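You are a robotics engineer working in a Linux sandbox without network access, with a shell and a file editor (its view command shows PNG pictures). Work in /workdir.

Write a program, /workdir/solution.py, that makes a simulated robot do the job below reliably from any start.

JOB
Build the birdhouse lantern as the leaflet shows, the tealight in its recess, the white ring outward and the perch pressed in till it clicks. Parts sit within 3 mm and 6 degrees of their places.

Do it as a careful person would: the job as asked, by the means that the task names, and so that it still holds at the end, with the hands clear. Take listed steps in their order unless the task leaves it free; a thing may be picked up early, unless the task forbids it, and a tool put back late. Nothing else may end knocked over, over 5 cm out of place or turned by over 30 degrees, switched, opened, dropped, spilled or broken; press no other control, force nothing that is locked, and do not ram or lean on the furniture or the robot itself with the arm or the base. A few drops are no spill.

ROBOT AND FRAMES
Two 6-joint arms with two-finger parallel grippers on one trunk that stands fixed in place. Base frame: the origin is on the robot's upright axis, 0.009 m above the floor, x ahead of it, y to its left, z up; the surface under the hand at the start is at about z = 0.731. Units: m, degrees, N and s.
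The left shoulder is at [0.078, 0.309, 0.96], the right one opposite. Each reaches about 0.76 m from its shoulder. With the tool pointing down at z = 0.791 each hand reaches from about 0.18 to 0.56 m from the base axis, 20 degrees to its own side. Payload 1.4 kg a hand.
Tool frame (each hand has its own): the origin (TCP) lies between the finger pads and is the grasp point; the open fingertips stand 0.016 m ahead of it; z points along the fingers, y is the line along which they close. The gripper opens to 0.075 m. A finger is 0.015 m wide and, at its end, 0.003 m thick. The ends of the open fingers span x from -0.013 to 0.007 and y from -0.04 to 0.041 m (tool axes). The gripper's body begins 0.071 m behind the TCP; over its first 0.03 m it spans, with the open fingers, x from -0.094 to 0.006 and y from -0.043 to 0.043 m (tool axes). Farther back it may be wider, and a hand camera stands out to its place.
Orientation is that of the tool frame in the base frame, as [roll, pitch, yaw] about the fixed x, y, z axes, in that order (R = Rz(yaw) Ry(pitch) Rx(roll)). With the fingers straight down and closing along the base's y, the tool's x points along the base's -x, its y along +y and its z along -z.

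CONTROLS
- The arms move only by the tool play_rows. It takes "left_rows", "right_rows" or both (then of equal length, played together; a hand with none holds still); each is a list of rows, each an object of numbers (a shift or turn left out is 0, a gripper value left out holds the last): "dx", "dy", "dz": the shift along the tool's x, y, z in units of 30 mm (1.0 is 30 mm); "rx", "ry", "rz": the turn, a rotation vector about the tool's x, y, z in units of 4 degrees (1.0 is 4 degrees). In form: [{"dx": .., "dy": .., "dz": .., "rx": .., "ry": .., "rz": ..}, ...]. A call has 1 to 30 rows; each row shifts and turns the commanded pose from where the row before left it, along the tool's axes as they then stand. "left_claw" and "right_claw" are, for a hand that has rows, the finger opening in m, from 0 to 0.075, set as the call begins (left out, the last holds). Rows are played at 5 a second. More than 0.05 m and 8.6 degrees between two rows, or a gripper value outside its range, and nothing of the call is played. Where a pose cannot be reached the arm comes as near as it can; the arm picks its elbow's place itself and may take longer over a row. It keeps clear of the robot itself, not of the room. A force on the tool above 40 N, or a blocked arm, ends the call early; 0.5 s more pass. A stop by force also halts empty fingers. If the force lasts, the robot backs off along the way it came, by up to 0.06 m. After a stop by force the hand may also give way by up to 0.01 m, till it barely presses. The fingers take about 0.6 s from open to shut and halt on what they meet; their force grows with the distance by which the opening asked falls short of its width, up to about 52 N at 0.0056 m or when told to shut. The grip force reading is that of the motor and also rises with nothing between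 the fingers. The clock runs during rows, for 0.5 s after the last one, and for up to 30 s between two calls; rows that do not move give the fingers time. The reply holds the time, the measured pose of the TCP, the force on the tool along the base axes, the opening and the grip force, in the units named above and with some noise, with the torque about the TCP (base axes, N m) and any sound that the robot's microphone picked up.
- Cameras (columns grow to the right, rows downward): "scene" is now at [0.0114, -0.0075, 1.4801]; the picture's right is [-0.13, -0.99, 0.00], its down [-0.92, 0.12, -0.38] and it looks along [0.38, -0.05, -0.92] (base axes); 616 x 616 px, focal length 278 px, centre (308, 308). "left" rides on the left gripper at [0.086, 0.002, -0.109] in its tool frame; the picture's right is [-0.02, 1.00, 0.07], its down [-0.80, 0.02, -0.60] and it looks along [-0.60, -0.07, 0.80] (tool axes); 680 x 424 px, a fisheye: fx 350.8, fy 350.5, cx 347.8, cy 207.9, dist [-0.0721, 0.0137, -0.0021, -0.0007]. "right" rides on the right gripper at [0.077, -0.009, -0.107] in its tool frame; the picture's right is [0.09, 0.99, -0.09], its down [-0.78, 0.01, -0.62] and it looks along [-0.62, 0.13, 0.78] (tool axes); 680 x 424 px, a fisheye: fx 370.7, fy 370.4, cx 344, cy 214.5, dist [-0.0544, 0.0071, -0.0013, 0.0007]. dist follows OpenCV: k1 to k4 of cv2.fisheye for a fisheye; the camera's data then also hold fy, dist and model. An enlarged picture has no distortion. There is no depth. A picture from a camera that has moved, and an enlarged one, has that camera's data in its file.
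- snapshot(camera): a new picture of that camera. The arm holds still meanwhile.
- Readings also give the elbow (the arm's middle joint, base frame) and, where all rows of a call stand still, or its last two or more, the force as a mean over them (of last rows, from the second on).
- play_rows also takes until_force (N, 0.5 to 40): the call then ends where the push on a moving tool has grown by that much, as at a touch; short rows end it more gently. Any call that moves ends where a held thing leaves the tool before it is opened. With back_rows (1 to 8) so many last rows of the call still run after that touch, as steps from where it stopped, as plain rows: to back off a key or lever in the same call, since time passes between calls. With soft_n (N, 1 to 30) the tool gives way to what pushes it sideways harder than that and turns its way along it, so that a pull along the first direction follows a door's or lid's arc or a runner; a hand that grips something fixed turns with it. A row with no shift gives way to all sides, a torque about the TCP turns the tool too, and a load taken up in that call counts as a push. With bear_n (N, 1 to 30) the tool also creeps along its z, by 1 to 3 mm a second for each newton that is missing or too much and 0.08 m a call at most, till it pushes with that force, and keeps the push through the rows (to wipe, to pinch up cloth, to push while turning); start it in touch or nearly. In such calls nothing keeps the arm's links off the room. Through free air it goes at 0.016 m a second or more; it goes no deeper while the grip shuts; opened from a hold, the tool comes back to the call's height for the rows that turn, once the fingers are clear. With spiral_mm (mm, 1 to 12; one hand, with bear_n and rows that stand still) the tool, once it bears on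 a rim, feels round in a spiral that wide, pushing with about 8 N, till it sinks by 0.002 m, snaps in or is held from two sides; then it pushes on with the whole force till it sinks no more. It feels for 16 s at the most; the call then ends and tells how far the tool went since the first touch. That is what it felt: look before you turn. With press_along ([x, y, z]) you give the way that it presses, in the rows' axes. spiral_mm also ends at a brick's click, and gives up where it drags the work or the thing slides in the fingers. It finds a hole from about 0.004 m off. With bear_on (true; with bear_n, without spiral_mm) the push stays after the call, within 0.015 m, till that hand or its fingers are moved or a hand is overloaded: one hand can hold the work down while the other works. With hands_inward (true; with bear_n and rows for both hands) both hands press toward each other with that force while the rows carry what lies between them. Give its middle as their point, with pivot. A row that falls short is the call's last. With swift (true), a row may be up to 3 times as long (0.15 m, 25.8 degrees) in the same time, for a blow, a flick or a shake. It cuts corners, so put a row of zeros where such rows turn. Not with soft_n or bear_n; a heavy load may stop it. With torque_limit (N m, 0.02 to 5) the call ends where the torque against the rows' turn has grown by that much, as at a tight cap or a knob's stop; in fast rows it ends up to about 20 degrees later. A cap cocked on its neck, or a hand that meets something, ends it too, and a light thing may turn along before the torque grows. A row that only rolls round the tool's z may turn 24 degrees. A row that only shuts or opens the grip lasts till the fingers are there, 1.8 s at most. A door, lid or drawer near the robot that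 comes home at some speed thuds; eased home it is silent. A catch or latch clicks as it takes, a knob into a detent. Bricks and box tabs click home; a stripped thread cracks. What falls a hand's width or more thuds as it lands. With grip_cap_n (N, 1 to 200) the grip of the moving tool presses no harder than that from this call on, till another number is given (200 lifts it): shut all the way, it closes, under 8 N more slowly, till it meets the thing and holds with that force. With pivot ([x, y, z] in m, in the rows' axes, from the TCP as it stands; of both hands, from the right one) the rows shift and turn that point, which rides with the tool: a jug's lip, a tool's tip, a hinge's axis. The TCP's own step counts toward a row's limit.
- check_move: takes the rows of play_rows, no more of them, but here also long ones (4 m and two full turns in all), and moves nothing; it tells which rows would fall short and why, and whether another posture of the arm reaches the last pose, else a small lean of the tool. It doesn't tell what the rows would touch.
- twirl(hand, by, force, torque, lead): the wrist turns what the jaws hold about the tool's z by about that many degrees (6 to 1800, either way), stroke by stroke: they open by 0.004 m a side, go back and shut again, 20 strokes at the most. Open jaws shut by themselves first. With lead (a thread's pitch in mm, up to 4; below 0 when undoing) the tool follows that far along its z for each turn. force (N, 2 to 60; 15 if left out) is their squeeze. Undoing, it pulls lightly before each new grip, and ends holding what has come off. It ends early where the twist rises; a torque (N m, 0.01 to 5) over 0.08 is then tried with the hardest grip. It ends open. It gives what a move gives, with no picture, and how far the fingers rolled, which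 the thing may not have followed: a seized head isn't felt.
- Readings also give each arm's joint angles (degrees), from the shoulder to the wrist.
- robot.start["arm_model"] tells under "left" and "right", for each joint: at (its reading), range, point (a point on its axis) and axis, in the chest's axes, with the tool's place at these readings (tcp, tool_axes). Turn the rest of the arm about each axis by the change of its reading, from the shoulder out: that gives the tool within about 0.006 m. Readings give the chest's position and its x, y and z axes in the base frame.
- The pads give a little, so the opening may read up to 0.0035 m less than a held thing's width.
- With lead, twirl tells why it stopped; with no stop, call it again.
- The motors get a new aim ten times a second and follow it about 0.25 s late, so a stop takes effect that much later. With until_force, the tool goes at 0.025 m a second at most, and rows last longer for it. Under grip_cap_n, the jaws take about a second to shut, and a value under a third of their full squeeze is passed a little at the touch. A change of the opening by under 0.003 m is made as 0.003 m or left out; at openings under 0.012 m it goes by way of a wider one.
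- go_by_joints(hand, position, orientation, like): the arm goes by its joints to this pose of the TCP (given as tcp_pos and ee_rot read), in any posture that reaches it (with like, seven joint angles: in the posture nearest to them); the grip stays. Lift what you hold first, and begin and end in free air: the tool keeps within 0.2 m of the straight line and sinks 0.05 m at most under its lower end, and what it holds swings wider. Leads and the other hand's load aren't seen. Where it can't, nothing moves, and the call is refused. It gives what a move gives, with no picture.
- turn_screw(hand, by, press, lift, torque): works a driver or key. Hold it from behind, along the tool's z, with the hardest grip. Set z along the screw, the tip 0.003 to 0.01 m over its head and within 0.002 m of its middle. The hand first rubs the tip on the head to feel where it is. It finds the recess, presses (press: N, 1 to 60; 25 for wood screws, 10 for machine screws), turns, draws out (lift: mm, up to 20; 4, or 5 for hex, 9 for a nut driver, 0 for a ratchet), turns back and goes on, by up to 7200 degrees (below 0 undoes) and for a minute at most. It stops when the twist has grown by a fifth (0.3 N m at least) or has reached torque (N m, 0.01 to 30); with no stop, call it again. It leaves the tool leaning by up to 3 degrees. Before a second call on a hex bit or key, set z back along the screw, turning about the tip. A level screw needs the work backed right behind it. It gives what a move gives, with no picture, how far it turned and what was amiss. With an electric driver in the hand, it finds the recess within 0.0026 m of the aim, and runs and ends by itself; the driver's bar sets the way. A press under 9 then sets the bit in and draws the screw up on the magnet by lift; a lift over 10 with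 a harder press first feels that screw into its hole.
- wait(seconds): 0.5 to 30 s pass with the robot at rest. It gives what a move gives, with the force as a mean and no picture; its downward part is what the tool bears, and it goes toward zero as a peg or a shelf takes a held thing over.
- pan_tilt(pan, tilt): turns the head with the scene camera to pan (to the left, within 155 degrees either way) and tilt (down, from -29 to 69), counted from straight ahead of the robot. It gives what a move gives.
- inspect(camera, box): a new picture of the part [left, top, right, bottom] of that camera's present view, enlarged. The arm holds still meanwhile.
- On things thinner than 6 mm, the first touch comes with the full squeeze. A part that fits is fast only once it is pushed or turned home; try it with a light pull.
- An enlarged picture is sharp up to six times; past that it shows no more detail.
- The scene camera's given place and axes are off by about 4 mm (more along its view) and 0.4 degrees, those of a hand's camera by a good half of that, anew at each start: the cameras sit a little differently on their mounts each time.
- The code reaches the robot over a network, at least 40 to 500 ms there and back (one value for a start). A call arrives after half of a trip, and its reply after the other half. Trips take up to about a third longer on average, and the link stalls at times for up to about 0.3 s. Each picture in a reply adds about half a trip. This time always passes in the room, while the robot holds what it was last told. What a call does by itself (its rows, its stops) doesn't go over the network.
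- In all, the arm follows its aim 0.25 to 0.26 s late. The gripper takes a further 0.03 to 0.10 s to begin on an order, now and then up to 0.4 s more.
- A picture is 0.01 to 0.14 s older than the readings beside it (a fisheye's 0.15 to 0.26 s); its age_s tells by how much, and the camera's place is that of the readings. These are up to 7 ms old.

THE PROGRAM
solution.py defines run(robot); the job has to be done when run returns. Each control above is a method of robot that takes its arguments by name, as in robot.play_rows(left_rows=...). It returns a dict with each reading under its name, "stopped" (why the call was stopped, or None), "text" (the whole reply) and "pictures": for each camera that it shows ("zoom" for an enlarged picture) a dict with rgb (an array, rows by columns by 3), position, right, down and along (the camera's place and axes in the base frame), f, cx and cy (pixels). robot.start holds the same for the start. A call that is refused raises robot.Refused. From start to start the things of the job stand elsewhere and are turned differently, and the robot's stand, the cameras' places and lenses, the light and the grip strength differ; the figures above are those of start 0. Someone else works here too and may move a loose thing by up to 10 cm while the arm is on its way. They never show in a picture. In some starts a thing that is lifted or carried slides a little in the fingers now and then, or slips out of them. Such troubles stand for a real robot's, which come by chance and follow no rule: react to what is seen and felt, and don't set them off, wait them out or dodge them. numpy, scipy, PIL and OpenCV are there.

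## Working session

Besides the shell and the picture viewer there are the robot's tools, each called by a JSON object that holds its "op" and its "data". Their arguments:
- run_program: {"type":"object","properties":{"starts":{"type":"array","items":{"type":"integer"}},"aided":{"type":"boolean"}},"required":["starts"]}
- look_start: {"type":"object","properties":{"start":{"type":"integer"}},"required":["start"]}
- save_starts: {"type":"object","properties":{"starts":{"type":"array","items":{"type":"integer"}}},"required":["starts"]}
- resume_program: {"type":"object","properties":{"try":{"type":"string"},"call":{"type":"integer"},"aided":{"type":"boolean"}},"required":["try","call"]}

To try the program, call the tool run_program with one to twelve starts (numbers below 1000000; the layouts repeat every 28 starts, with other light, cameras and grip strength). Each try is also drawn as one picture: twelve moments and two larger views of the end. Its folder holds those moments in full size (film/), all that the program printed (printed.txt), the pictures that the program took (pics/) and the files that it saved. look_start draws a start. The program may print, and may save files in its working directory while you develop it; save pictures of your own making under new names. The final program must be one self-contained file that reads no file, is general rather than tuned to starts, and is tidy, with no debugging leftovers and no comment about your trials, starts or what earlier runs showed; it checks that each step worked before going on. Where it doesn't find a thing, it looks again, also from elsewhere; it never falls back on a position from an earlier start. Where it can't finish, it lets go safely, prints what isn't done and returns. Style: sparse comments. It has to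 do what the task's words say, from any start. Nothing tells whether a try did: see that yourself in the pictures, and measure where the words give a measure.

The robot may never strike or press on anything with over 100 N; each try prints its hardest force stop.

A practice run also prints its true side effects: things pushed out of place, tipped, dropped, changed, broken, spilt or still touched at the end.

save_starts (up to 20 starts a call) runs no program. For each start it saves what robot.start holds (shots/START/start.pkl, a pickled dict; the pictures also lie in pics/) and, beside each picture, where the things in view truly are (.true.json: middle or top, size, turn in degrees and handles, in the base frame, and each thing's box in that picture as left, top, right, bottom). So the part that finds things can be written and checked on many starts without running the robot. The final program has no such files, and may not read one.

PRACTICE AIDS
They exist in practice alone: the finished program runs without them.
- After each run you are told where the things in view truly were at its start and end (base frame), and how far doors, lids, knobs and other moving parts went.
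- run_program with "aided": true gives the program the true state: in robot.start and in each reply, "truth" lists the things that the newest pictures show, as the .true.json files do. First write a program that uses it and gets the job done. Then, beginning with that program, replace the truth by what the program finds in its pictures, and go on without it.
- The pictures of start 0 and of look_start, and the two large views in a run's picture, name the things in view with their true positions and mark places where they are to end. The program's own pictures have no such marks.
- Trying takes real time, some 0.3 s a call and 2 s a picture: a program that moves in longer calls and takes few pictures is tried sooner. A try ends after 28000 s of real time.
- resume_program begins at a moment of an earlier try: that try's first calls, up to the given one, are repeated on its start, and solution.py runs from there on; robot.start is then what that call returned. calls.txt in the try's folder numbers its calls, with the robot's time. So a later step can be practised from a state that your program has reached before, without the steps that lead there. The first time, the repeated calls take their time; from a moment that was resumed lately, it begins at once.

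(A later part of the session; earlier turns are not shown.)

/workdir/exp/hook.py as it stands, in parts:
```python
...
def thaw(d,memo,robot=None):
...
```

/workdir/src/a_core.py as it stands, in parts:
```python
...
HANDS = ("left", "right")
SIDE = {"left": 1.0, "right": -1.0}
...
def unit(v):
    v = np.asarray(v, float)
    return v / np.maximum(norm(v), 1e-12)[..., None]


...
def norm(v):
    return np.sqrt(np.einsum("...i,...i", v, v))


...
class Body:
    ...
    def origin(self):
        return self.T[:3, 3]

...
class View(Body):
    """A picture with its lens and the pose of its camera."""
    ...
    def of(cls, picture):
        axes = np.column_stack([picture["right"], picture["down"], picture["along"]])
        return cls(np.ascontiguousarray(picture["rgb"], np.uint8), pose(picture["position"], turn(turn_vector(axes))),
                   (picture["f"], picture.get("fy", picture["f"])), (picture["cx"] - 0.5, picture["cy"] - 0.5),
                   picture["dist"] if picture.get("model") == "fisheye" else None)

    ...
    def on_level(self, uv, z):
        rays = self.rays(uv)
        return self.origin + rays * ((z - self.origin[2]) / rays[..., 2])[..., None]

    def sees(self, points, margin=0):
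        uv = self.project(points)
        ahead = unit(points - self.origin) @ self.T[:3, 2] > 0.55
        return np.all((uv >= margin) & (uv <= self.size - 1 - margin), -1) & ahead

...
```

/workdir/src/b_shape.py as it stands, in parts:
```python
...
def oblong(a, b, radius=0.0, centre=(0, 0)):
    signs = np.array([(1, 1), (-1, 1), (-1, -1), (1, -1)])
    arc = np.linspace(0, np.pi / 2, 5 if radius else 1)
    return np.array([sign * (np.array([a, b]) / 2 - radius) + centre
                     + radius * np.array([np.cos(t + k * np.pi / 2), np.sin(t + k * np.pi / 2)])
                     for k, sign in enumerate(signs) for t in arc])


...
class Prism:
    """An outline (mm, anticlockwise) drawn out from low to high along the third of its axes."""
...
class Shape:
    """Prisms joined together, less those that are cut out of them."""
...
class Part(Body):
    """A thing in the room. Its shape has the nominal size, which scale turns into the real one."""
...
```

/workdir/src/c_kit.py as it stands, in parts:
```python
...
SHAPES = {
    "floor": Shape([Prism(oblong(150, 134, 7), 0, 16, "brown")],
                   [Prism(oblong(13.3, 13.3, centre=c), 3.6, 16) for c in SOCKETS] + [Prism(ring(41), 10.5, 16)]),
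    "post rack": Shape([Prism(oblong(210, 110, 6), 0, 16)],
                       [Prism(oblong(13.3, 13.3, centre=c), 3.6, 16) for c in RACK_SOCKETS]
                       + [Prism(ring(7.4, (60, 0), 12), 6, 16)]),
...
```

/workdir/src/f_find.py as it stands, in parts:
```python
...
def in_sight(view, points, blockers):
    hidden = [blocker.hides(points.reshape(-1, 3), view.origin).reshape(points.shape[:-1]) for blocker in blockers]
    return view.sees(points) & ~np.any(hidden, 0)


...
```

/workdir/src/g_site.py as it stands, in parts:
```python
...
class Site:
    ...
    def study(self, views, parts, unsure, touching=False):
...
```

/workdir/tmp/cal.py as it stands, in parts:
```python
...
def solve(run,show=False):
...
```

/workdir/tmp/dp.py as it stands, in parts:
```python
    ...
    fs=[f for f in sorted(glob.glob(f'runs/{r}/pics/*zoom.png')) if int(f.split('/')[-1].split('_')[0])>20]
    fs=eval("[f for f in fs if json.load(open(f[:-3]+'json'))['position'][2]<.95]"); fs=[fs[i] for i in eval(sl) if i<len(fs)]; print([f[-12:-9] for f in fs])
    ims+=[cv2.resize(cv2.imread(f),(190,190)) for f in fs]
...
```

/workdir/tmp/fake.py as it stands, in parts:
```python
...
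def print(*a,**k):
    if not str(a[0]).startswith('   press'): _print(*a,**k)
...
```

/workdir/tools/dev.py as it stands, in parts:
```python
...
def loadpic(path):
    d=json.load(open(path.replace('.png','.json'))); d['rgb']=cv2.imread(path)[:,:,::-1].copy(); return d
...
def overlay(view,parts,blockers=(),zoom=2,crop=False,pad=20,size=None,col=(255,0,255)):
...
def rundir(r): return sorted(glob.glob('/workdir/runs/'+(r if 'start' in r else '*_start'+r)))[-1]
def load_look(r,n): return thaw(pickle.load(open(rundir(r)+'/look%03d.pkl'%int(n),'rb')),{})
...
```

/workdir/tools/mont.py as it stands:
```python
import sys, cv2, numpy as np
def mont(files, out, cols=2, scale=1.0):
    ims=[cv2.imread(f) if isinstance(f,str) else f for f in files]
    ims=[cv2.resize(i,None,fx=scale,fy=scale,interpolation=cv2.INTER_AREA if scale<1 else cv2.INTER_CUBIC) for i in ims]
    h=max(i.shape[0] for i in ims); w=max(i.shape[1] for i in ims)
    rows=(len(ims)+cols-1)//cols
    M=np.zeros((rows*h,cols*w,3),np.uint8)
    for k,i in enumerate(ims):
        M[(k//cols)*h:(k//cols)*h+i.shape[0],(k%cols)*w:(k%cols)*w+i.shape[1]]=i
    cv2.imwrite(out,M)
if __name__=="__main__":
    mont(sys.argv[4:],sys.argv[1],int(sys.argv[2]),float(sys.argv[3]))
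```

View /workdir/tmp/a.png

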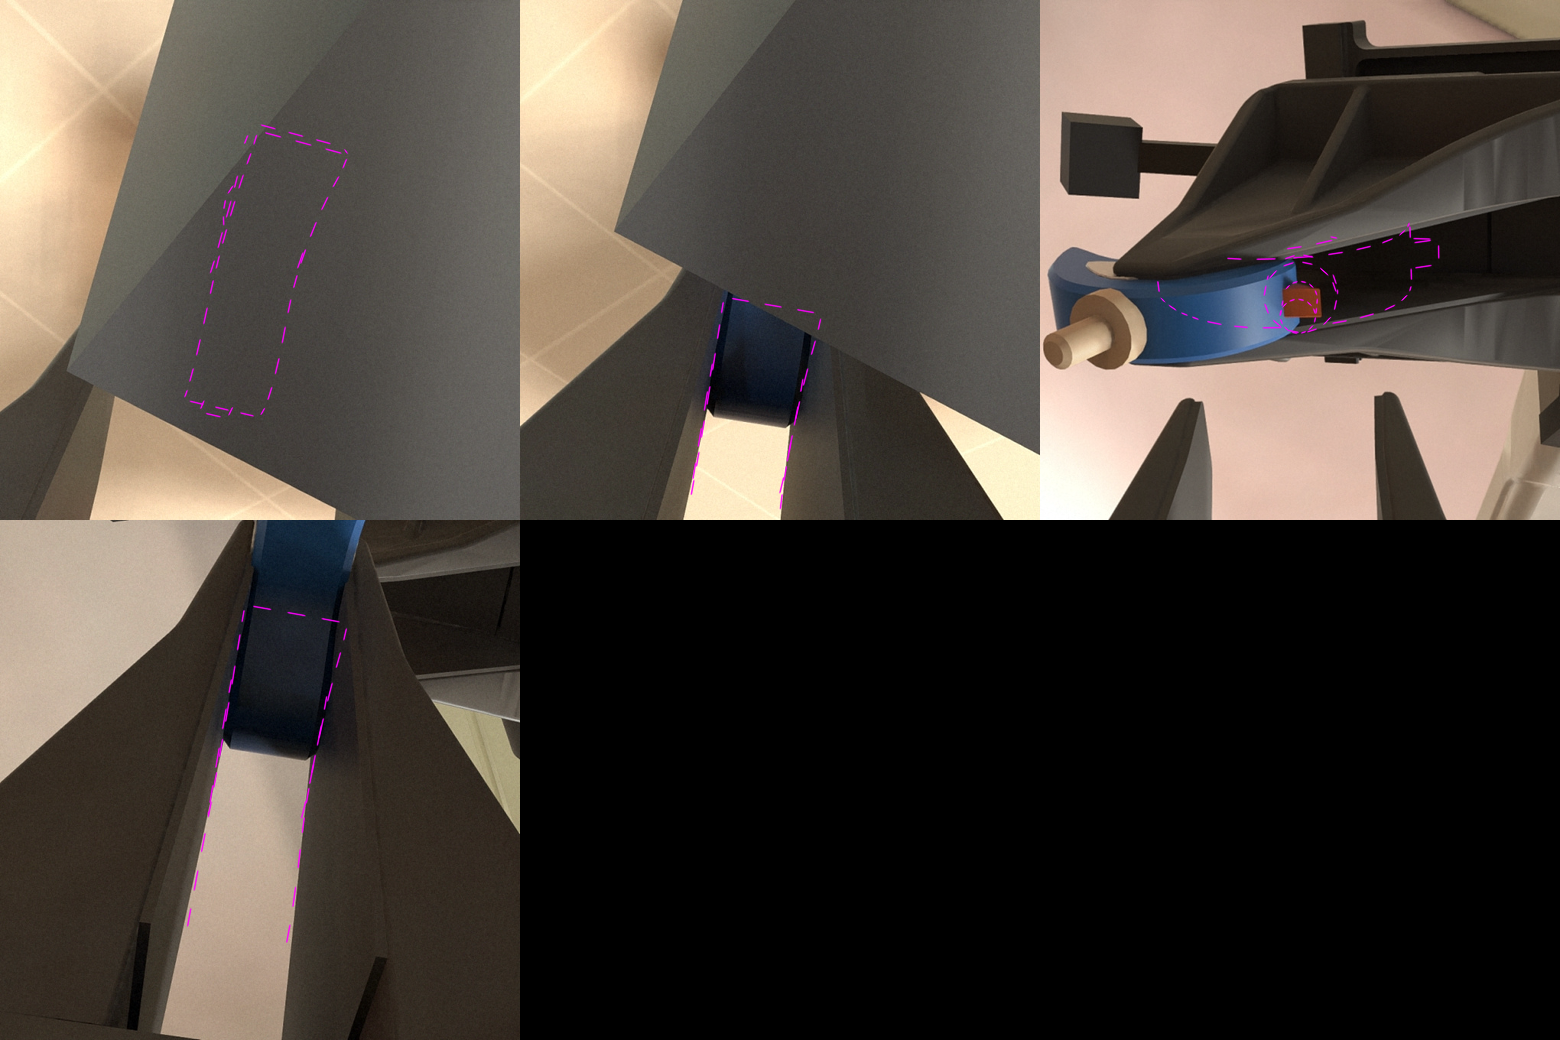

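```bash
cd /workdir && cat > tmp/pl.py <<'E'
exec(open('/workdir/tools/dev.py').read())
rays=[]
for n,uv in ((105,(68,370)),(106,(95,230))):
    job,(views,parts,unsure,*more)=load_look('060_start73',n); v=views[-1]
    k=v.size.max()/520; print(v.size,v.origin, 'corner at z=.893',v.on_level(np.array(uv)*k,0.893))
    rays.append((v.origin,unit(v.on_level(np.array(uv)*k,0.5)-v.origin)))
    for q in ({105:[(168,0),(350,520)],106:[(160,0),(520,455)]}[n]): print('   ',v.on_level(np.array(q)*k,0.893))
A=sum(np.eye(3)-np.outer(d,d) for o,d in rays); print(np.linalg.solve(A,sum((np.eye(3)-np.outer(d,d))@o for o,d in rays)))
job,(views,parts,unsure,*more)=load_look('060_start73',104); print(views[-1].origin)
E
python3 tmp/pl.py; cat src/h_plan.py | sed -n 1,330p
```

```text
[680 680] [ 0.1382 -0.4412  0.8845] corner at z=.893 [ 0.1299 -0.4436  0.893 ]
    [ 0.1345 -0.4421  0.893 ]
    [ 0.13  -0.448  0.893]
[680 680] [ 0.1401 -0.4406  0.8842] corner at z=.893 [ 0.1321 -0.4428  0.893 ]
    [ 0.1354 -0.4419  0.893 ]
    [ 0.1322 -0.4504  0.893 ]
[ 0.1596 -0.4351  0.8627]
[ 0.1352 -0.443   0.9049]


# ---------------------------------------------------------------- grasps

def around(a, b, step):
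    return [a * np.cos(t) + b * np.sin(t) for t in np.arange(0, 360, step) * DEG]


def mirrored(*holds):
    return [((side * x, side * y, z), *rest) for (x, y, z), *rest in holds for side in ((1, -1) if x or y else (1,))]


def edgewise(x, width, heights):
    return (X, -X), mirrored(*(((x, 0, z), width, 1, 12) for z in heights))


# closing axes, and for each: the point of contact, the width there, how far the fingertips pass it (mm), and a cost
GABLE_FACES = ((Y, -Y), mirrored(((0, 0, 106), 4, 10, 0), ((0, 0, 12), 4, 10, 0.5), ((16, 0, 98), 4, 9, 0.3),
                                 ((31, 0, 91), 4, 9, 0.8), ((32, 0, 60), 4, 9, 0.5), ((32, 0, 20), 4, 9, 0.7)))
HOLDS = {
    "tealight": [(around(X, Y, 15), [((0, 0, 13), 38, 5, 0), ((0, 0, 15.5), 38, 5, 0.1), ((0, 0, 18), 38, 5, 0.3)])],
    "post": [(around(X, Y, 90), [((0, 0, 70), 20, 10, 0), ((0, 0, 56), 20, 6, 0.2), ((0, 0, 38), 20, 6, 0.5),
                                 ((0, 0, 12), 20, 6, 0.5)])],
    "low wall": [((Y, -Y), mirrored(((0, 0, 70), 4, 9, 0), ((0, 0, 11), 4, 10, 0.5), ((14, 0, 72), 4, 8, 0.3),
                                    ((25, 0, 72), 4, 8, 0.8), ((26, 0, 40), 4, 8, 0.5), ((25, 0, 12), 4, 8, 0.7))),
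                 edgewise(25.3, 21.8, (50, 54))],
    "gable wall": [GABLE_FACES, edgewise(29.2, 29.6, (70, 74))],
    "entrance wall": [GABLE_FACES, edgewise(28, 32, (70, 74))],
    "perch": [((Y, -Y), [((-32, 0, 0), 15, 5, 0)])],
    "roof": [((X, -X), mirrored(((0, 0, 69), 16, 8, 0), ((0, 38, 69), 16, 8, 2.5))),
             *((unit([(0.7 * side, 0, 1), (-0.7 * side, 0, -1)]), [((66 * side, 0, 9.7), 4.6, 8, 7)]) for side in (1, -1))],
    "bird": [((Y, -Y), [((3, 0, 29), 13, 8, 0), ((11, 0, 40), 13, 7, 0.5), ((-19, 0, 29), 13, 7, 0.8)]),
             (unit([(0.4, 0, 1), (-0.4, 0, -1)]), [((-16, 0, 27), 15, 4.5, 3)]),
             (unit([(1, 0, -1.2), (-1, 0, 1.2)]), [((5.4, 0, 27.6), 22, 4.5, 2)]), ((X, -X), [((0, 0, 4), 6, 4.5, 3)])],
}
SPARE, STANDOFF, HOVER, SHOWN, LIFT, MOST_RAISE = 0.016, 0.045, 0.022, 0.1, 0.025, 0.0032
# how deep each part goes into its place (mm), and how far it may slide home by itself (m)
DEPTHS = {"tealight": 5.5, "post": 11, "perch": 7, "roof": 14, "bird": 10.4} | dict.fromkeys(WALLS, 80)
SLIDES = {"tealight": (0.0015, 0.003), "roof": (0.002,), "bird": (0.001,)} | dict.fromkeys(WALLS, (0, 0.01, 0.02, 0.03))


class Grasps:
    """The ways to hold a part: tool poses in its frame, with their points of contact, widths and costs.

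    The last one is the present grasp of a part that is held. Those like the flops, which failed, are shunned.
    """

    def __init__(self, part, flops=()):
        turns, points = zip(*((np.column_stack([np.cross(y, z), y, z]), point) for axes, points in HOLDS[part.kind]
                              for y in axes for z in [np.eye(3)[abs(y).argmin()]] for point in points))
        turns = (np.array(turns)[:, None] @ turn(np.arange(0, 360, 10)[:, None] * DEG * Y)).reshape(-1, 3, 3)
        contacts, widths, reach, costs = (np.repeat(np.array(column, float), 36, 0) for column in zip(*points))
        contacts, widths = contacts * part.scale / 1000, widths * part.scale / 1000
        T = pose(contacts + turns[..., 2] * (reach[:, None] / 1000 - FINGERTIP) + turns[..., 0] * 0.002, turns)
        openings = widths + np.where((part.kind in WALLS) & (widths > 0.01), 0.009, SPARE)
        middles, radii = hand_balls(openings)
        gaps = (part.at(np.eye(4)).distance(apply(T, middles)) - radii).min(1)
        k = np.flatnonzero(gaps > np.where(costs >= 2, 0.001, 0.003))
        k = np.r_[k, k[-1]]
        self.T, self.contacts, self.widths, self.openings, self.costs = T[k], contacts[k], widths[k], openings[k], costs[k]
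        if part.held:
            self.T[-1], self.openings[-1] = inverse(part.seat), part.parent.opening + SPARE
            self.contacts[-1] = apply(self.T[-1], Z * 0.008)
        self.shunned = np.zeros(len(k))
        for flop in flops:
            self.shunned += 1.5 * np.exp(-norm(gap(self.T, flop) / np.repeat([0.012, 25 * DEG], 3)) ** 2)

    def skewed(self, part, k, yaw, lean):
        """Tool poses and openings for grasps that turn the part about their contacts and lean it about its foot."""
        T = skewed(part.T @ pose(R=turn(X * lean)) @ self.T[k], apply(part.T, self.contacts[k]), yaw)
        return T, np.minimum(self.openings[k] + 0.057 * abs(yaw) + 2 * abs(lean) * self.contacts[k, 2], WIDE_OPEN)

    def clashes(self, first, second):
        """The cost of two hands on the part at once, for each pair of these grasps."""
        i, j = np.meshgrid(first, second, indexing="ij")
        across = inverse(self.T[first])[:, None] @ self.T[second]
        cost = np.where((across[..., 2, 2] < 0.3) & (norm(self.contacts[i] - self.contacts[j]) > 0.018), 0.0, np.inf)
        for T, own, other in ((across, i, j), (inverse(across), j, i)):
            k = np.isfinite(cost)
            middles, radii = hand_balls(self.openings[other[k]])
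            points, half = apply(T[k], middles), self.openings[own[k], None, None] * Y / 2
            gaps = [part.distance(points - side * half, 0.06) for part, side in zip(hand_parts(0), (1, -1, 0))]
            cost[k] += shortfall((np.min(gaps, 0) - radii).min(1), 0.004, 0.016)
        return cost

    def chains(self, first, last, changes, limit):
        """Promising sequences of grasps with their costs, given the costs of starting and of ending with each."""
        if not changes:
            return [((first + last).min(), [(first + last).argmin()])]
        if first.min() + last.min() >= limit:
            return []
        a, b = (cheapest(costs, 60 // changes ** 2) for costs in (first, last + self.costs))
        if changes == 1:
            stages, cost = (a, b), first[a, None] + self.clashes(a, b)
        else:
            m = np.arange(0, len(self.T) - 1, 2)
            stages, between = (a, m, b), (self.costs + self.shunned)[m]
            cost = (first[a, None] + self.clashes(a, m) + between)[..., None] + self.clashes(m, b)
        cost = cost + (last + self.costs)[b]
        order = np.argsort(cost, axis=None)[np.arange(1, 30) ** 2 // 3 % cost.size]
        return [(cost.flat[k], [stage[i] for stage, i in zip(stages, np.unravel_index(k, cost.shape))]) for k in order]


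@functools.cache
def plain_grasps(kind, scale):
    return Grasps(Part(kind, np.eye(4), scale))


def cheapest(costs, count):
    return np.argsort(costs)[:min(np.isfinite(costs).sum(), count)]


def backed(T, distance):
    """The tool drawn back from T along its fingers and upward."""
    return shifted(T, unit(Z - 1.5 * T[..., :3, 2]) * distance)


def shortfall(value, least, enough):
    """A cost that rises from 0 to 1 as the value falls from enough to least, and is endless below that."""
    return np.where(value < least, np.inf, np.clip((enough - value) / (enough - least), 0, 1) ** 2)


def posture_cost(hand, T):
    room = joint_room(hand, T)
    return 1.5 * shortfall(room, 3 * DEG, 20 * DEG) + 3 * shortfall(room, 3 * DEG, 10 * DEG)


def way_out(seat):
    return -seat.T[:3, 0] if seat.kind == "perch" else Z


def drawn_out(seat, distance):
    """The pose of a part that is this far short of its seat."""
    return shifted(seat.T, way_out(seat) * distance)


def depth_of(part):
    return DEPTHS[part.kind] * part.scale / 1000


def entry_of(seat):
    """The point where a part passes into its place."""
    return drawn_out(seat, depth_of(seat) + 0.005)[:3, 3]


def tool_for(part, seat, distance):
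    """The pose of the tool that holds the part this far short of its seat."""
    return drawn_out(seat, distance) @ inverse(part.seat)


def skewed(T, centre, angle):
    return pose(centre, turn(Z * angle)) @ shifted(T, -centre)


def swept(hand, T, shift, sag=0.0):
    """The tool T with its fingertips shifted over the bench. It turns as the arm swings and steepens as it comes nearer."""
    tip = apply(T, Z * FINGERTIP)
    a, b = ((point - arm_base(hand)) * (1, 1, 0) for point in (tip, tip + shift))
    R = turn(np.cross(unit(a), unit(b))) @ turn(np.cross(Z, unit(a)) * (4 * (norm(a) - norm(b)) - sag)[..., None])
    return pose(tip + shift, R) @ shifted(T, -tip)


def slide_way(A, B):
    """Poses of a thing that slides over the bench from A to B."""
    return nudged(A, np.linspace(0, 1, 5)[:, None] * gap(A, B) * (1, 1, 0, 0, 0, 1))


def attitudes(heading, dip, roll):
    return Rotation.from_euler("ZYZ", np.c_[heading, 90 + dip, roll], degrees=True).as_matrix()


# ---------------------------------------------------------------- plans and routes

HANDOVER_COST, RELAY_COST, DRAG_COST, SHOVE_COST, ASTRAY_COST, STUCK_COST = 3.5, 2.5, 2.5, 3, 14, 40
RELAYED = ("tealight", "perch", "roof")
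# the moves from its first place that are tried for a thing: lengths (mm), steps between their directions, and turns (degrees)
SHOVES = {"post rack": ((18, 36), 30, (9,)), "wall rack": ((18, 36, 90), 30, (10, 21, 45)),
          "floor": ((40, 80), 45, (22,)), "roof": ((50, 90, 130), 30, (25,))}
MOST_RACK_SHIFT, MOST_RACK_TURN, SLOT_PLAY = 0.044, 26 * DEG, 5.5 * DEG


@dataclasses.dataclass
class Plan:
    """How a part gets to a seat: the arm that picks it up, the grasps in turn, and where it changes hands."""

    cost: float
    part: Part
    grasps: Grasps = None
    arm: Arm = None
    holds: tuple = ()
    meetings: tuple = ()
    skew: tuple = (0, 0)
    seat: Part = None
    slide: float = 0.0
    placing: float = 0.0


class Planner:
    def __init__(self, site):
        self.site, self.flops = site, []

    def gaps(self, arm, T, opening, things):
        """The free space around each ball of the arm with its tool at T, and the balls' radii."""
        (middles, radii), (limbs, girths) = hand_balls(opening), limb_balls(arm.hand, T)
        points, radii = np.concatenate([apply(T, middles), limbs[:, 3:]], 1), np.r_[radii, girths[3:]]
        return self.distance(points, things) - radii, radii

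    def distance(self, points, things):
        found = points[..., 2] - self.site.level
        for thing in (*things, *self.site.clutter):
            found = np.minimum(found, thing.distance(points))
        return found

    def cost(self, arm, stations, opening, things):
        """The cost of each way of taking the tool through the stations: endless if out of reach or blocked."""
        cost = np.max([posture_cost(arm.hand, T) for T in stations], 0)
        crowding, opening = np.zeros(len(cost)), np.broadcast_to(opening, len(cost))
        for T in stations:
            k = np.flatnonzero(np.isfinite(cost + crowding))
            if len(k):
                gaps, radii = self.gaps(arm, T[k], opening[k], things)
                crowding[k] = np.maximum(crowding[k], 0.7 * shortfall(gaps[:, radii < 0.005].min(1), 0.0003, 0.004)
                                         + 2.5 * shortfall(gaps[:, radii > 0.005].min(1), 0.004, 0.03))
        return cost + crowding

    def floored(self, T):
        """The tool at T, raised a little if its fingertips would meet the bench."""
        height = apply(T, FINGERTIPS)[..., 2].min(-1) - self.site.level
        return shifted(T, np.clip(0.0014 - height, 0, MOST_RAISE)[..., None] * Z)

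    def approach(self, T):
        """The stations of a tool that picks something up at T, or sets it down there."""
        return [self.floored(T), backed(T, 0.02), backed(T, STANDOFF), shifted(T, Z * LIFT)]

    def skews(self, part):
        """The turns and leans that the shutting fingers may give a part, with their costs. A rack turns along."""
        most, rate = {"tealight": (0, 0), "bird": (20, 0.6), "post": (15, 0.3)}.get(part.kind, (30, 0.3))
        yaws, leans = np.arange(-most, most + 1, 5) * DEG, [0]
        if part.home is not None:
            yaws = [0]
        elif part.parent:
            turned = gap(self.site.first_places[part.parent].T, part.parent.T)[5]
            yaws = yaws[(yaws == 0) | (abs(turned + yaws) < MOST_RACK_TURN)]
            if part.kind in WALLS:
                leans += [side * SLOT_PLAY - part.T[2, 1] for side in (1, -1)]
        return sorted((abs(yaw) / DEG * rate + 8 * abs(lean), (yaw, lean)) for yaw in yaws for lean in leans)

    def picks(self, arm, part, grasps):
        """For each grasp, the cost of picking the part up with it, and the skew that brings it into reach."""
        costs, skews = np.full(len(grasps.T), np.inf), np.zeros((len(grasps.T), 2))
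        if part.held:
            costs[-1] = 0 if part.parent is arm else np.inf
            return costs, skews
        for extra, skew in self.skews(part):
            k = np.flatnonzero((costs > extra) & (extra < costs.min() + 4))
            T, openings = grasps.skewed(part, k, *skew)
            cost = extra + self.cost(arm, self.approach(T), openings, self.site.standing)
            better = cost < costs[k]
            costs[k[better]], skews[k[better]] = cost[better], skew
        return costs + grasps.costs + grasps.shunned, skews

    def places(self, arm, seats, grasps, things):
        """For each grasp, the cost of putting the part in the best of the seats, that seat, and how far it slides."""
        ways, perch = list(itertools.product(seats, SLIDES.get(seats[0].kind, (0,)))), seats[0].kind == "perch"
        costs = np.full((len(ways), len(grasps.T)), np.inf)
        for cost, (seat, slide) in zip(costs, ways):
            k = np.flatnonzero(costs.min(0) > 60 * slide + 0.3)
            T, above = (drawn_out(seat, d) @ grasps.T[k] for d in (slide, depth_of(seat) + HOVER))
            sight = unit(apply(T, arm.lens.seat[:3, 3]) - seat.origin)
            stations = [T, above, backed(T, 0.035)] + [shifted(above, Z * SHOWN)] * perch
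            cost[k] = (self.cost(arm, stations, grasps.openings[k] - 0.004, things) + 60 * slide + 0.6 * (1 + T[:, 2, 2])
                       + (1.5 * (sight @ way_out(seat) < 0.3) if perch else shortfall(norm(sight[:, :2]), -0.1, 0.35)))
        if perch and np.isfinite(costs.min()):
            way, k = np.unravel_index(costs.argmin(), costs.shape)
            costs += self.backing(arm.other, seats[0], [*things, arm.at(ways[way][0].T @ grasps.T[k])])[0]
        return costs.min(0) + grasps.shunned, [ways[k] for k in costs.argmin(0)]

    def touches(self, arm, R, points, way, things):
        """Poses that set the shut fingertips on the points in these attitudes to push that way, with their costs."""
        tips = apply(pose(R=R), FINGERTIPS)
        T = pose(points - tips[np.arange(len(R)), (tips @ way).argmax(1)], R)
        stations = [shifted(T, -way * d) for d in (0.004, HOVER)]
        return self.cost(arm, stations, 0, things) + 0.7 * shortfall(R[:, :, 2] @ way, 0.1, 1) ** 0.5, T

    def backing(self, arm, seat, things):
        """The cost and the pose of setting the shut fingers against the house right behind the perch."""
        R = attitudes(*grid(range(0, 360, 10), range(5, 81, 10), range(0, 360, 20)).T)
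        costs, T = self.touches(arm, R[R[:, :, 2] @ way_out(seat) > 0.1], seat.place((0.088, 0, 0)), way_out(seat), things)
        return costs.min(), T[costs.argmin()]

    def handover(self, giver, grasps, first, second):
        """The cost of handing the part from one grasp to the other, and the giving tool's pose for it."""
        taker, across = giver.other, inverse(grasps.T[first]) @ grasps.T[second]
        T = meeting_poses(giver.hand)
        cost = posture_cost(giver.hand, T) + posture_cost(taker.hand, T @ across)
        cost[apply(T @ across, -WRIST_TO_TCP)[:, 1] * SIDE[taker.hand] < 0.07] = np.inf
        T = T[cheapest(cost, 12)]
        cost = sum(self.cost(arm, [tool, tool @ pose(-Z * STANDOFF)], grasps.openings[k], self.site.standing)
                   for arm, tool, k in ((giver, T, first), (taker, T @ across, second)))
        return (cost.min(), T[cost.argmin()]) if len(T) else (np.inf, None)

    def relay(self, part, grasps, picks, places):
        """The plan to set the part down where it can best be taken anew, with the cost of its whole way."""
        things, rest = [t for t in self.site.things if t is not part], resting(part.kind, part.scale)[0]
        x, y, yaw = grid(np.arange(0.26, 0.57, 0.05), np.arange(-0.4, 0.41, 0.05), np.arange(0, 360, 30) * DEG).T
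        spots = pose(np.c_[x, y, 0 * x + self.site.level], turn(yaw[:, None] * Z)) @ rest
        points = apply(spots, part.shape.points[::3] * part.scale)
        free = np.min([thing.distance(points).min(1) for thing in things + self.site.clutter], 0) > 0.012
        spots = spots[free & self.site.on_bench(points).all(1)]
        middles, radii = hand_balls(grasps.openings)
        heights = (apply(rest @ grasps.T, middles)[..., 2] - radii).min(1)

        def visits(ways, drop=0.0):
            """For each spot, the cheapest of these grasps there: its cost, its arm and its number."""
            blocked, above = np.where(heights + drop < -MOST_RAISE, np.inf, 0), shifted(spots, Z * drop)
            options = [(costs[k], arm, k) for arm, costs in ways.items() for k in cheapest(costs + blocked, 5)]
            table = np.array([np.full(len(spots), np.inf)] + [
                cost + self.cost(arm, self.approach(above @ grasps.T[k])[::2], grasps.openings[k], things)
                for cost, arm, k in options])
            return table.min(0), [([None] + options)[i] for i in table.argmin(0)]

        down, choices = visits({arm: costs for arm, (costs, _) in picks.items()}, 0.006 * part.held)
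        total = RELAY_COST + down + visits({arm: costs + grasps.costs for arm, (costs, _) in places.items()})[0]
        if not np.isfinite(total).any():
            return Plan(np.inf, part)
        _, arm, k = choices[total.argmin()]
        return Plan(total.min(), part, grasps, arm, [k], (), picks[arm][1][k], part.at(spots[total.argmin()]))

    def free_place(self, arm):
        """A place on the bench where the arm can lay its load as it holds it."""
```

```bash
cd /workdir && cat > tmp/pl.py <<'E'
exec(open('/workdir/tools/dev.py').read())
P=Part('plate',np.eye(4)); ims=[]
c=[]
for s in range(28):
    for h in HANDS:
        v=View.of(loadpic(f'/workdir/shots/{s}/pics/000_{h}.png')); p=np.array([.15,.42*SIDE[h],.88])
        if v.sees(p,30): c.append((norm(v.origin-p),s,h,v))
c.sort(key=lambda e:e[0]); print([(round(d,2),s,h,v.origin.round(2)) for d,s,h,v in c])
for d,s,h,v in c[:5]: ims.append(overlay(v,[P],size=640))
ims.append(overlay(View.of(loadpic(sorted(glob.glob('/workdir/runs/060_start73/pics/*scene.png'))[0])),[P],size=640))
mont(ims,'/workdir/tmp/a.png',3)
E
python3 tmp/pl.py
```

```text
[]
```

View /workdir/tmp/a.png

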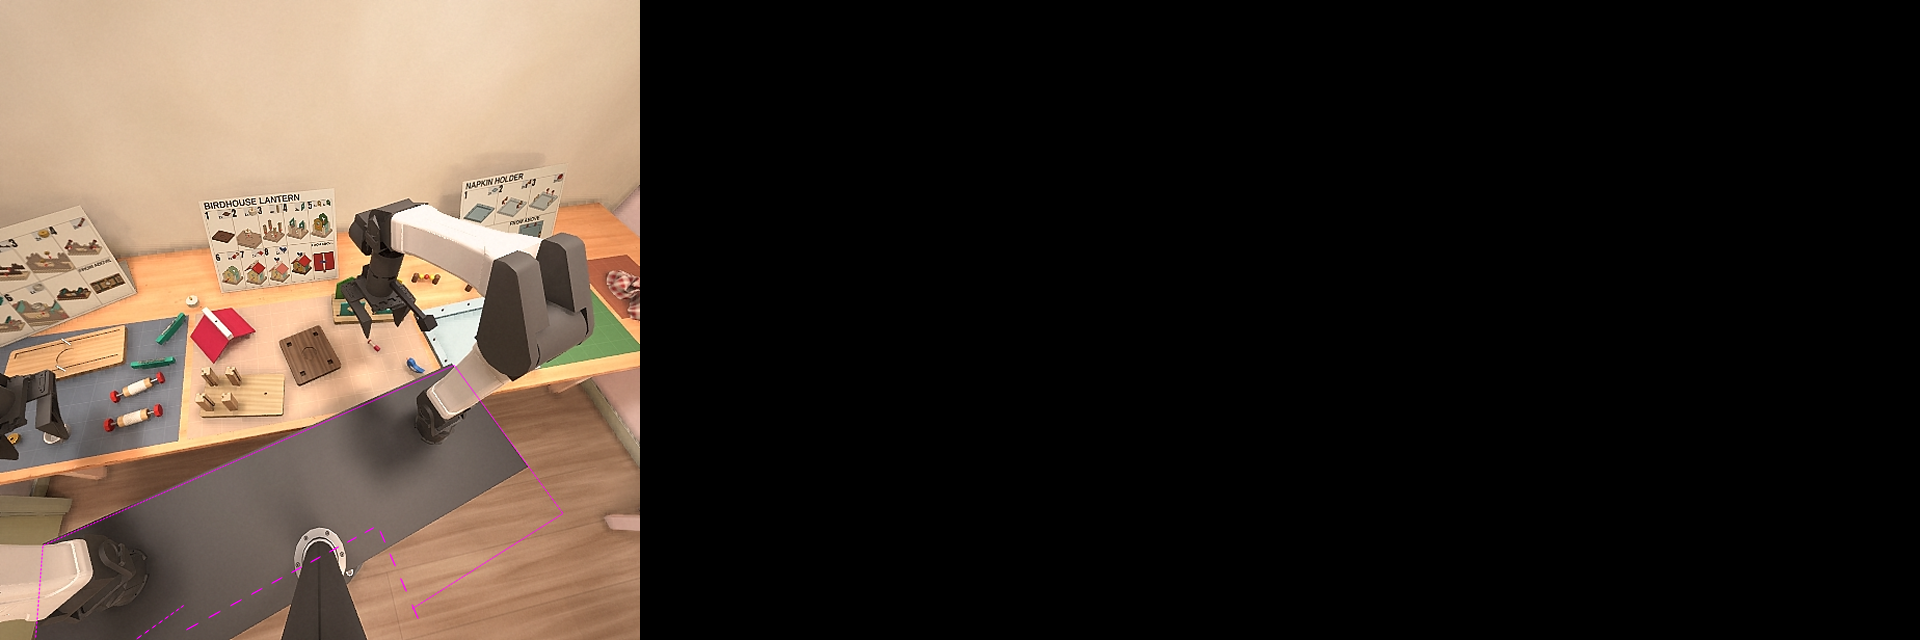

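```bash
cd /workdir && cat > tmp/pl.py <<'E'
exec(open('/workdir/tools/dev.py').read())
P=Part('plate',np.eye(4)); ims=[]
SHAPES['p2']=Shape([Prism(oblong(316,868),810,862)]); Q=Part('p2',np.eye(4))
c=[]
pts=np.array([(.155,y,.87) for y in np.linspace(-.43,.43,44)])
for d in glob.glob('/workdir/runs/0[56]?_start*'):
    best=[]
    for f in glob.glob(d+'/pics/*.json'):
        j=json.load(open(f))
        if 'position' not in j or j['position'][2]>1.3: continue
        r=pts-j['position']; z=r@j['along']; u=r@j['right']/z*j['f']; v=r@j['down']/z*j['f']
        n=((z>0)&(abs(u)<j['cx']*.8)&(abs(v)<j['cy']*.8)).sum()
        if n>2: best.append((j['position'][0],n,f))
    c+=sorted(best)[-1:]
c.sort(reverse=True); print(c[:8])
for _,n,f in c[:6]:
    v=View.of(loadpic(f.replace('.json','.png'))); a=overlay(v,[P],size=600); b=overlay(v,[Q],size=600,col=(0,255,0)); ims.append(cv2.addWeighted(a,.5,b,.5,0)); print(v.origin)
mont(ims,'/workdir/tmp/a.png',3)
E
python3 tmp/pl.py
```

```text
[(0.5779, np.int64(11), '/workdir/runs/059_start78/pics/296_zoom.json'), (0.5543, np.int64(16), '/workdir/runs/060_start58/pics/361_zoom.json'), (0.539, np.int64(10), '/workdir/runs/059_start61/pics/259_zoom.json'), (0.5341, np.int64(6), '/workdir/runs/059_start69/pics/280_zoom.json'), (0.4579, np.int64(20), '/workdir/runs/058_start41/pics/683_zoom.json'), (0.4534, np.int64(20), '/workdir/runs/060_start73/pics/217_zoom.json'), (0.4378, np.int64(11), '/workdir/runs/059_start60/pics/321_zoom.json'), (0.4181, np.int64(9), '/workdir/runs/052_start17/pics/075_zoom.json')]
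[ 0.5779 -0.2891  0.9241]
[0.5543 0.13   0.8641]
[ 0.539  -0.2961  0.9176]
[ 0.5341 -0.3189  0.8853]
[0.4579 0.2803 0.8398]
[0.4534 0.2415 0.8779]
```

View /workdir/tmp/a.png

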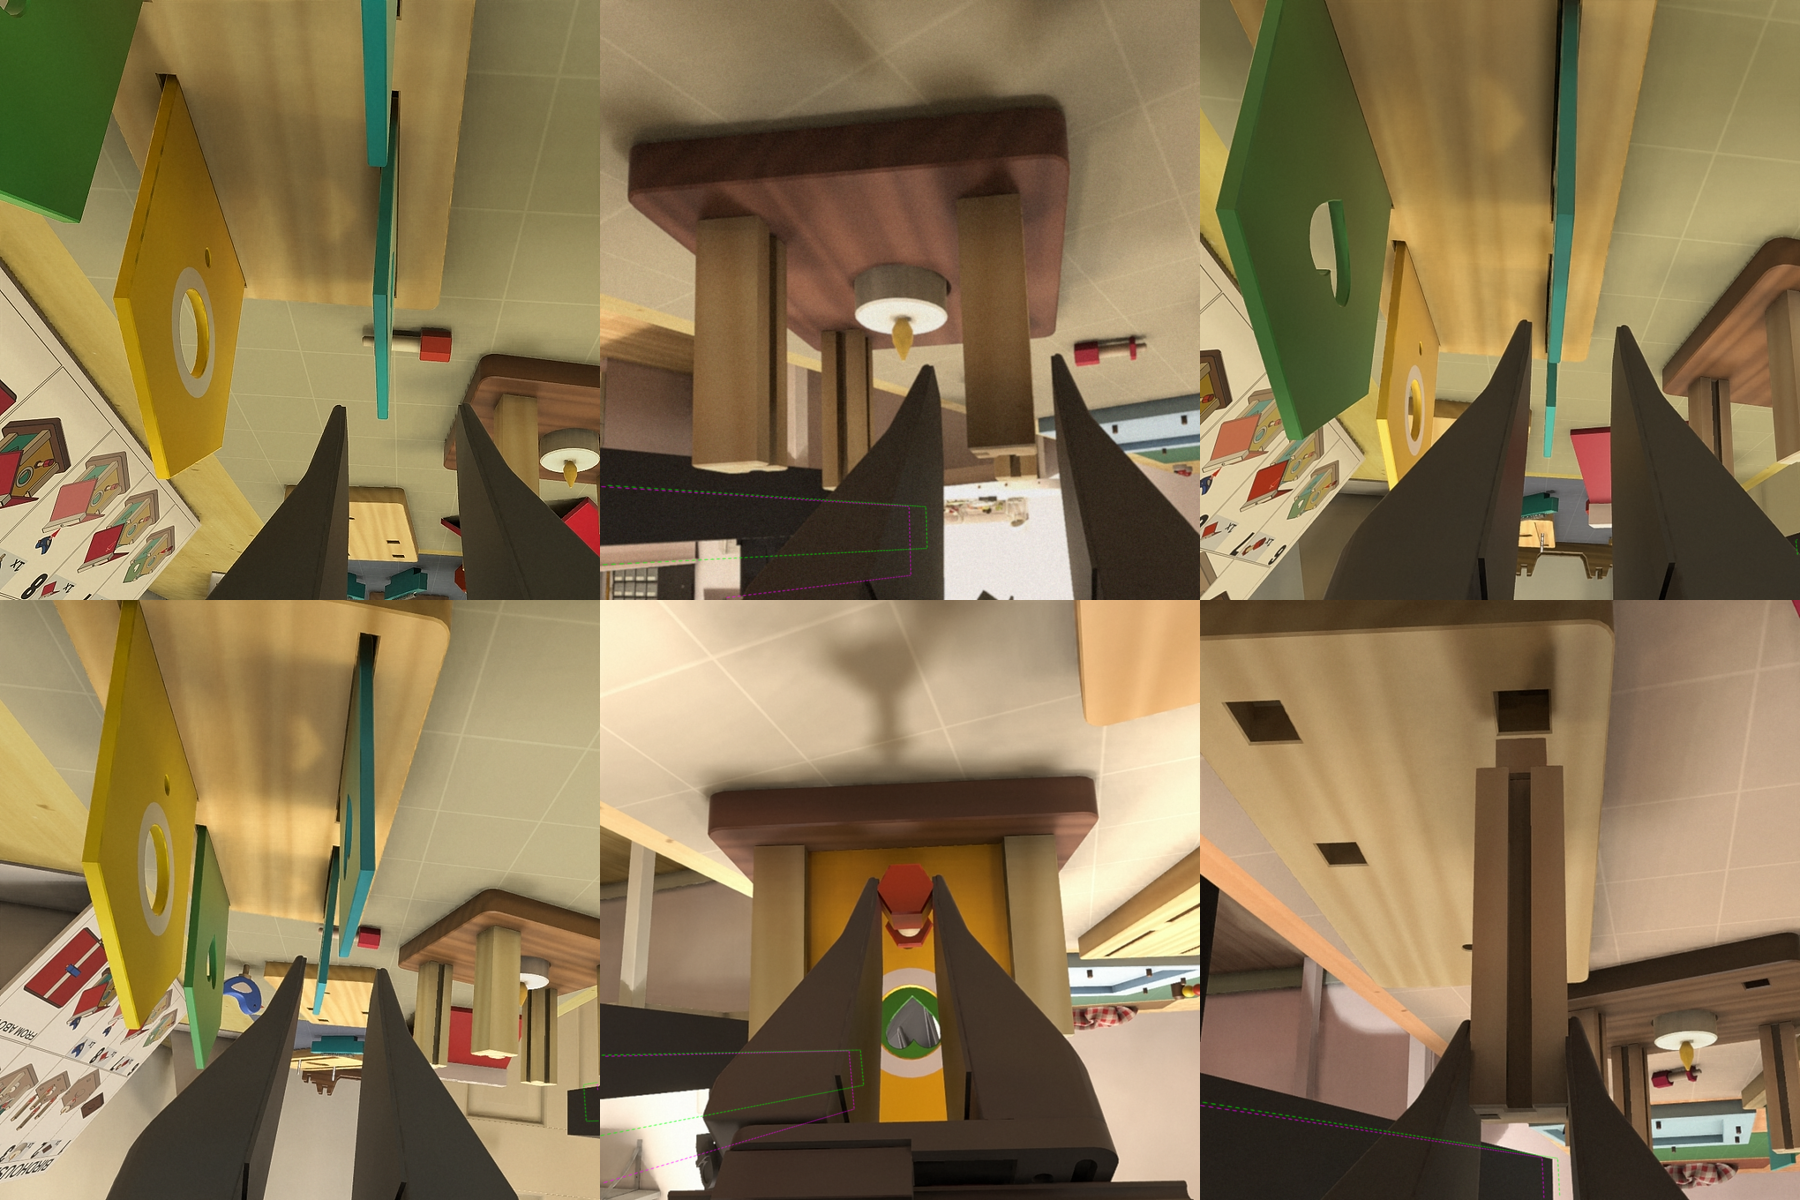

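```bash
cd /workdir && cat > tmp/pl.py <<'E'
exec(open('/workdir/tools/dev.py').read())
P=Part('plate',np.eye(4)); ims=[]
SHAPES['p2']=Shape([Prism(oblong(316,868),780,860)]); Q=Part('p2',np.eye(4))
pts=np.array([(.155,y,.85) for y in np.linspace(-.43,.43,44)])
for r in ('060_start58','060_start73','059_start60','059_start75','060_start82','059_start69'):
    best=(0,)
    for f in sorted(glob.glob(rundir(r)+'/look*.pkl'))[5::2]:
        job,(views,parts,unsure,*more)=thaw(pickle.load(open(f,'rb')),{})
        for k,v in enumerate(views):
            if v.parent and v.sees(pts,30).sum()>best[0]:
                n=(in_sight(v,pts,[*job.site.parts,*job.site.arms])&v.sees(pts,30)).sum()
                if n>best[0]: best=(n,f,k)
    if best[0]:
        job,(views,parts,unsure,*more)=thaw(pickle.load(open(best[1],'rb')),{}); job.site.study(views,parts,unsure,True); v=views[best[2]]
        print(best,v.origin,job.site.level); ims.append(cv2.addWeighted(overlay(v,[P],size=600),.5,overlay(v,[Q],size=600,col=(0,255,0)),.5,0))
mont(ims,'/workdir/tmp/a.png',3)
E
python3 tmp/pl.py
```

```text
(np.int64(18), '/workdir/runs/060_start58/look078.pkl', 1) [0.322  0.4251 0.9126] 0.7456080082534732
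(np.int64(19), '/workdir/runs/060_start73/look074.pkl', 1) [0.2469 0.4182 0.9095] 0.7293285347277201
(np.int64(24), '/workdir/runs/059_start60/look098.pkl', 1) [ 0.3464 -0.431   0.8898] 0.7344908884030391
(np.int64(40), '/workdir/runs/059_start75/look078.pkl', 1) [0.1435 0.4564 0.9504] 0.7310788810419157
(np.int64(26), '/workdir/runs/060_start82/look066.pkl', 1) [0.3408 0.4302 0.9099] 0.744779876726442
(np.int64(22), '/workdir/runs/059_start69/look106.pkl', 2) [ 0.3222 -0.4276  0.9045] 0.7343950549820843
```

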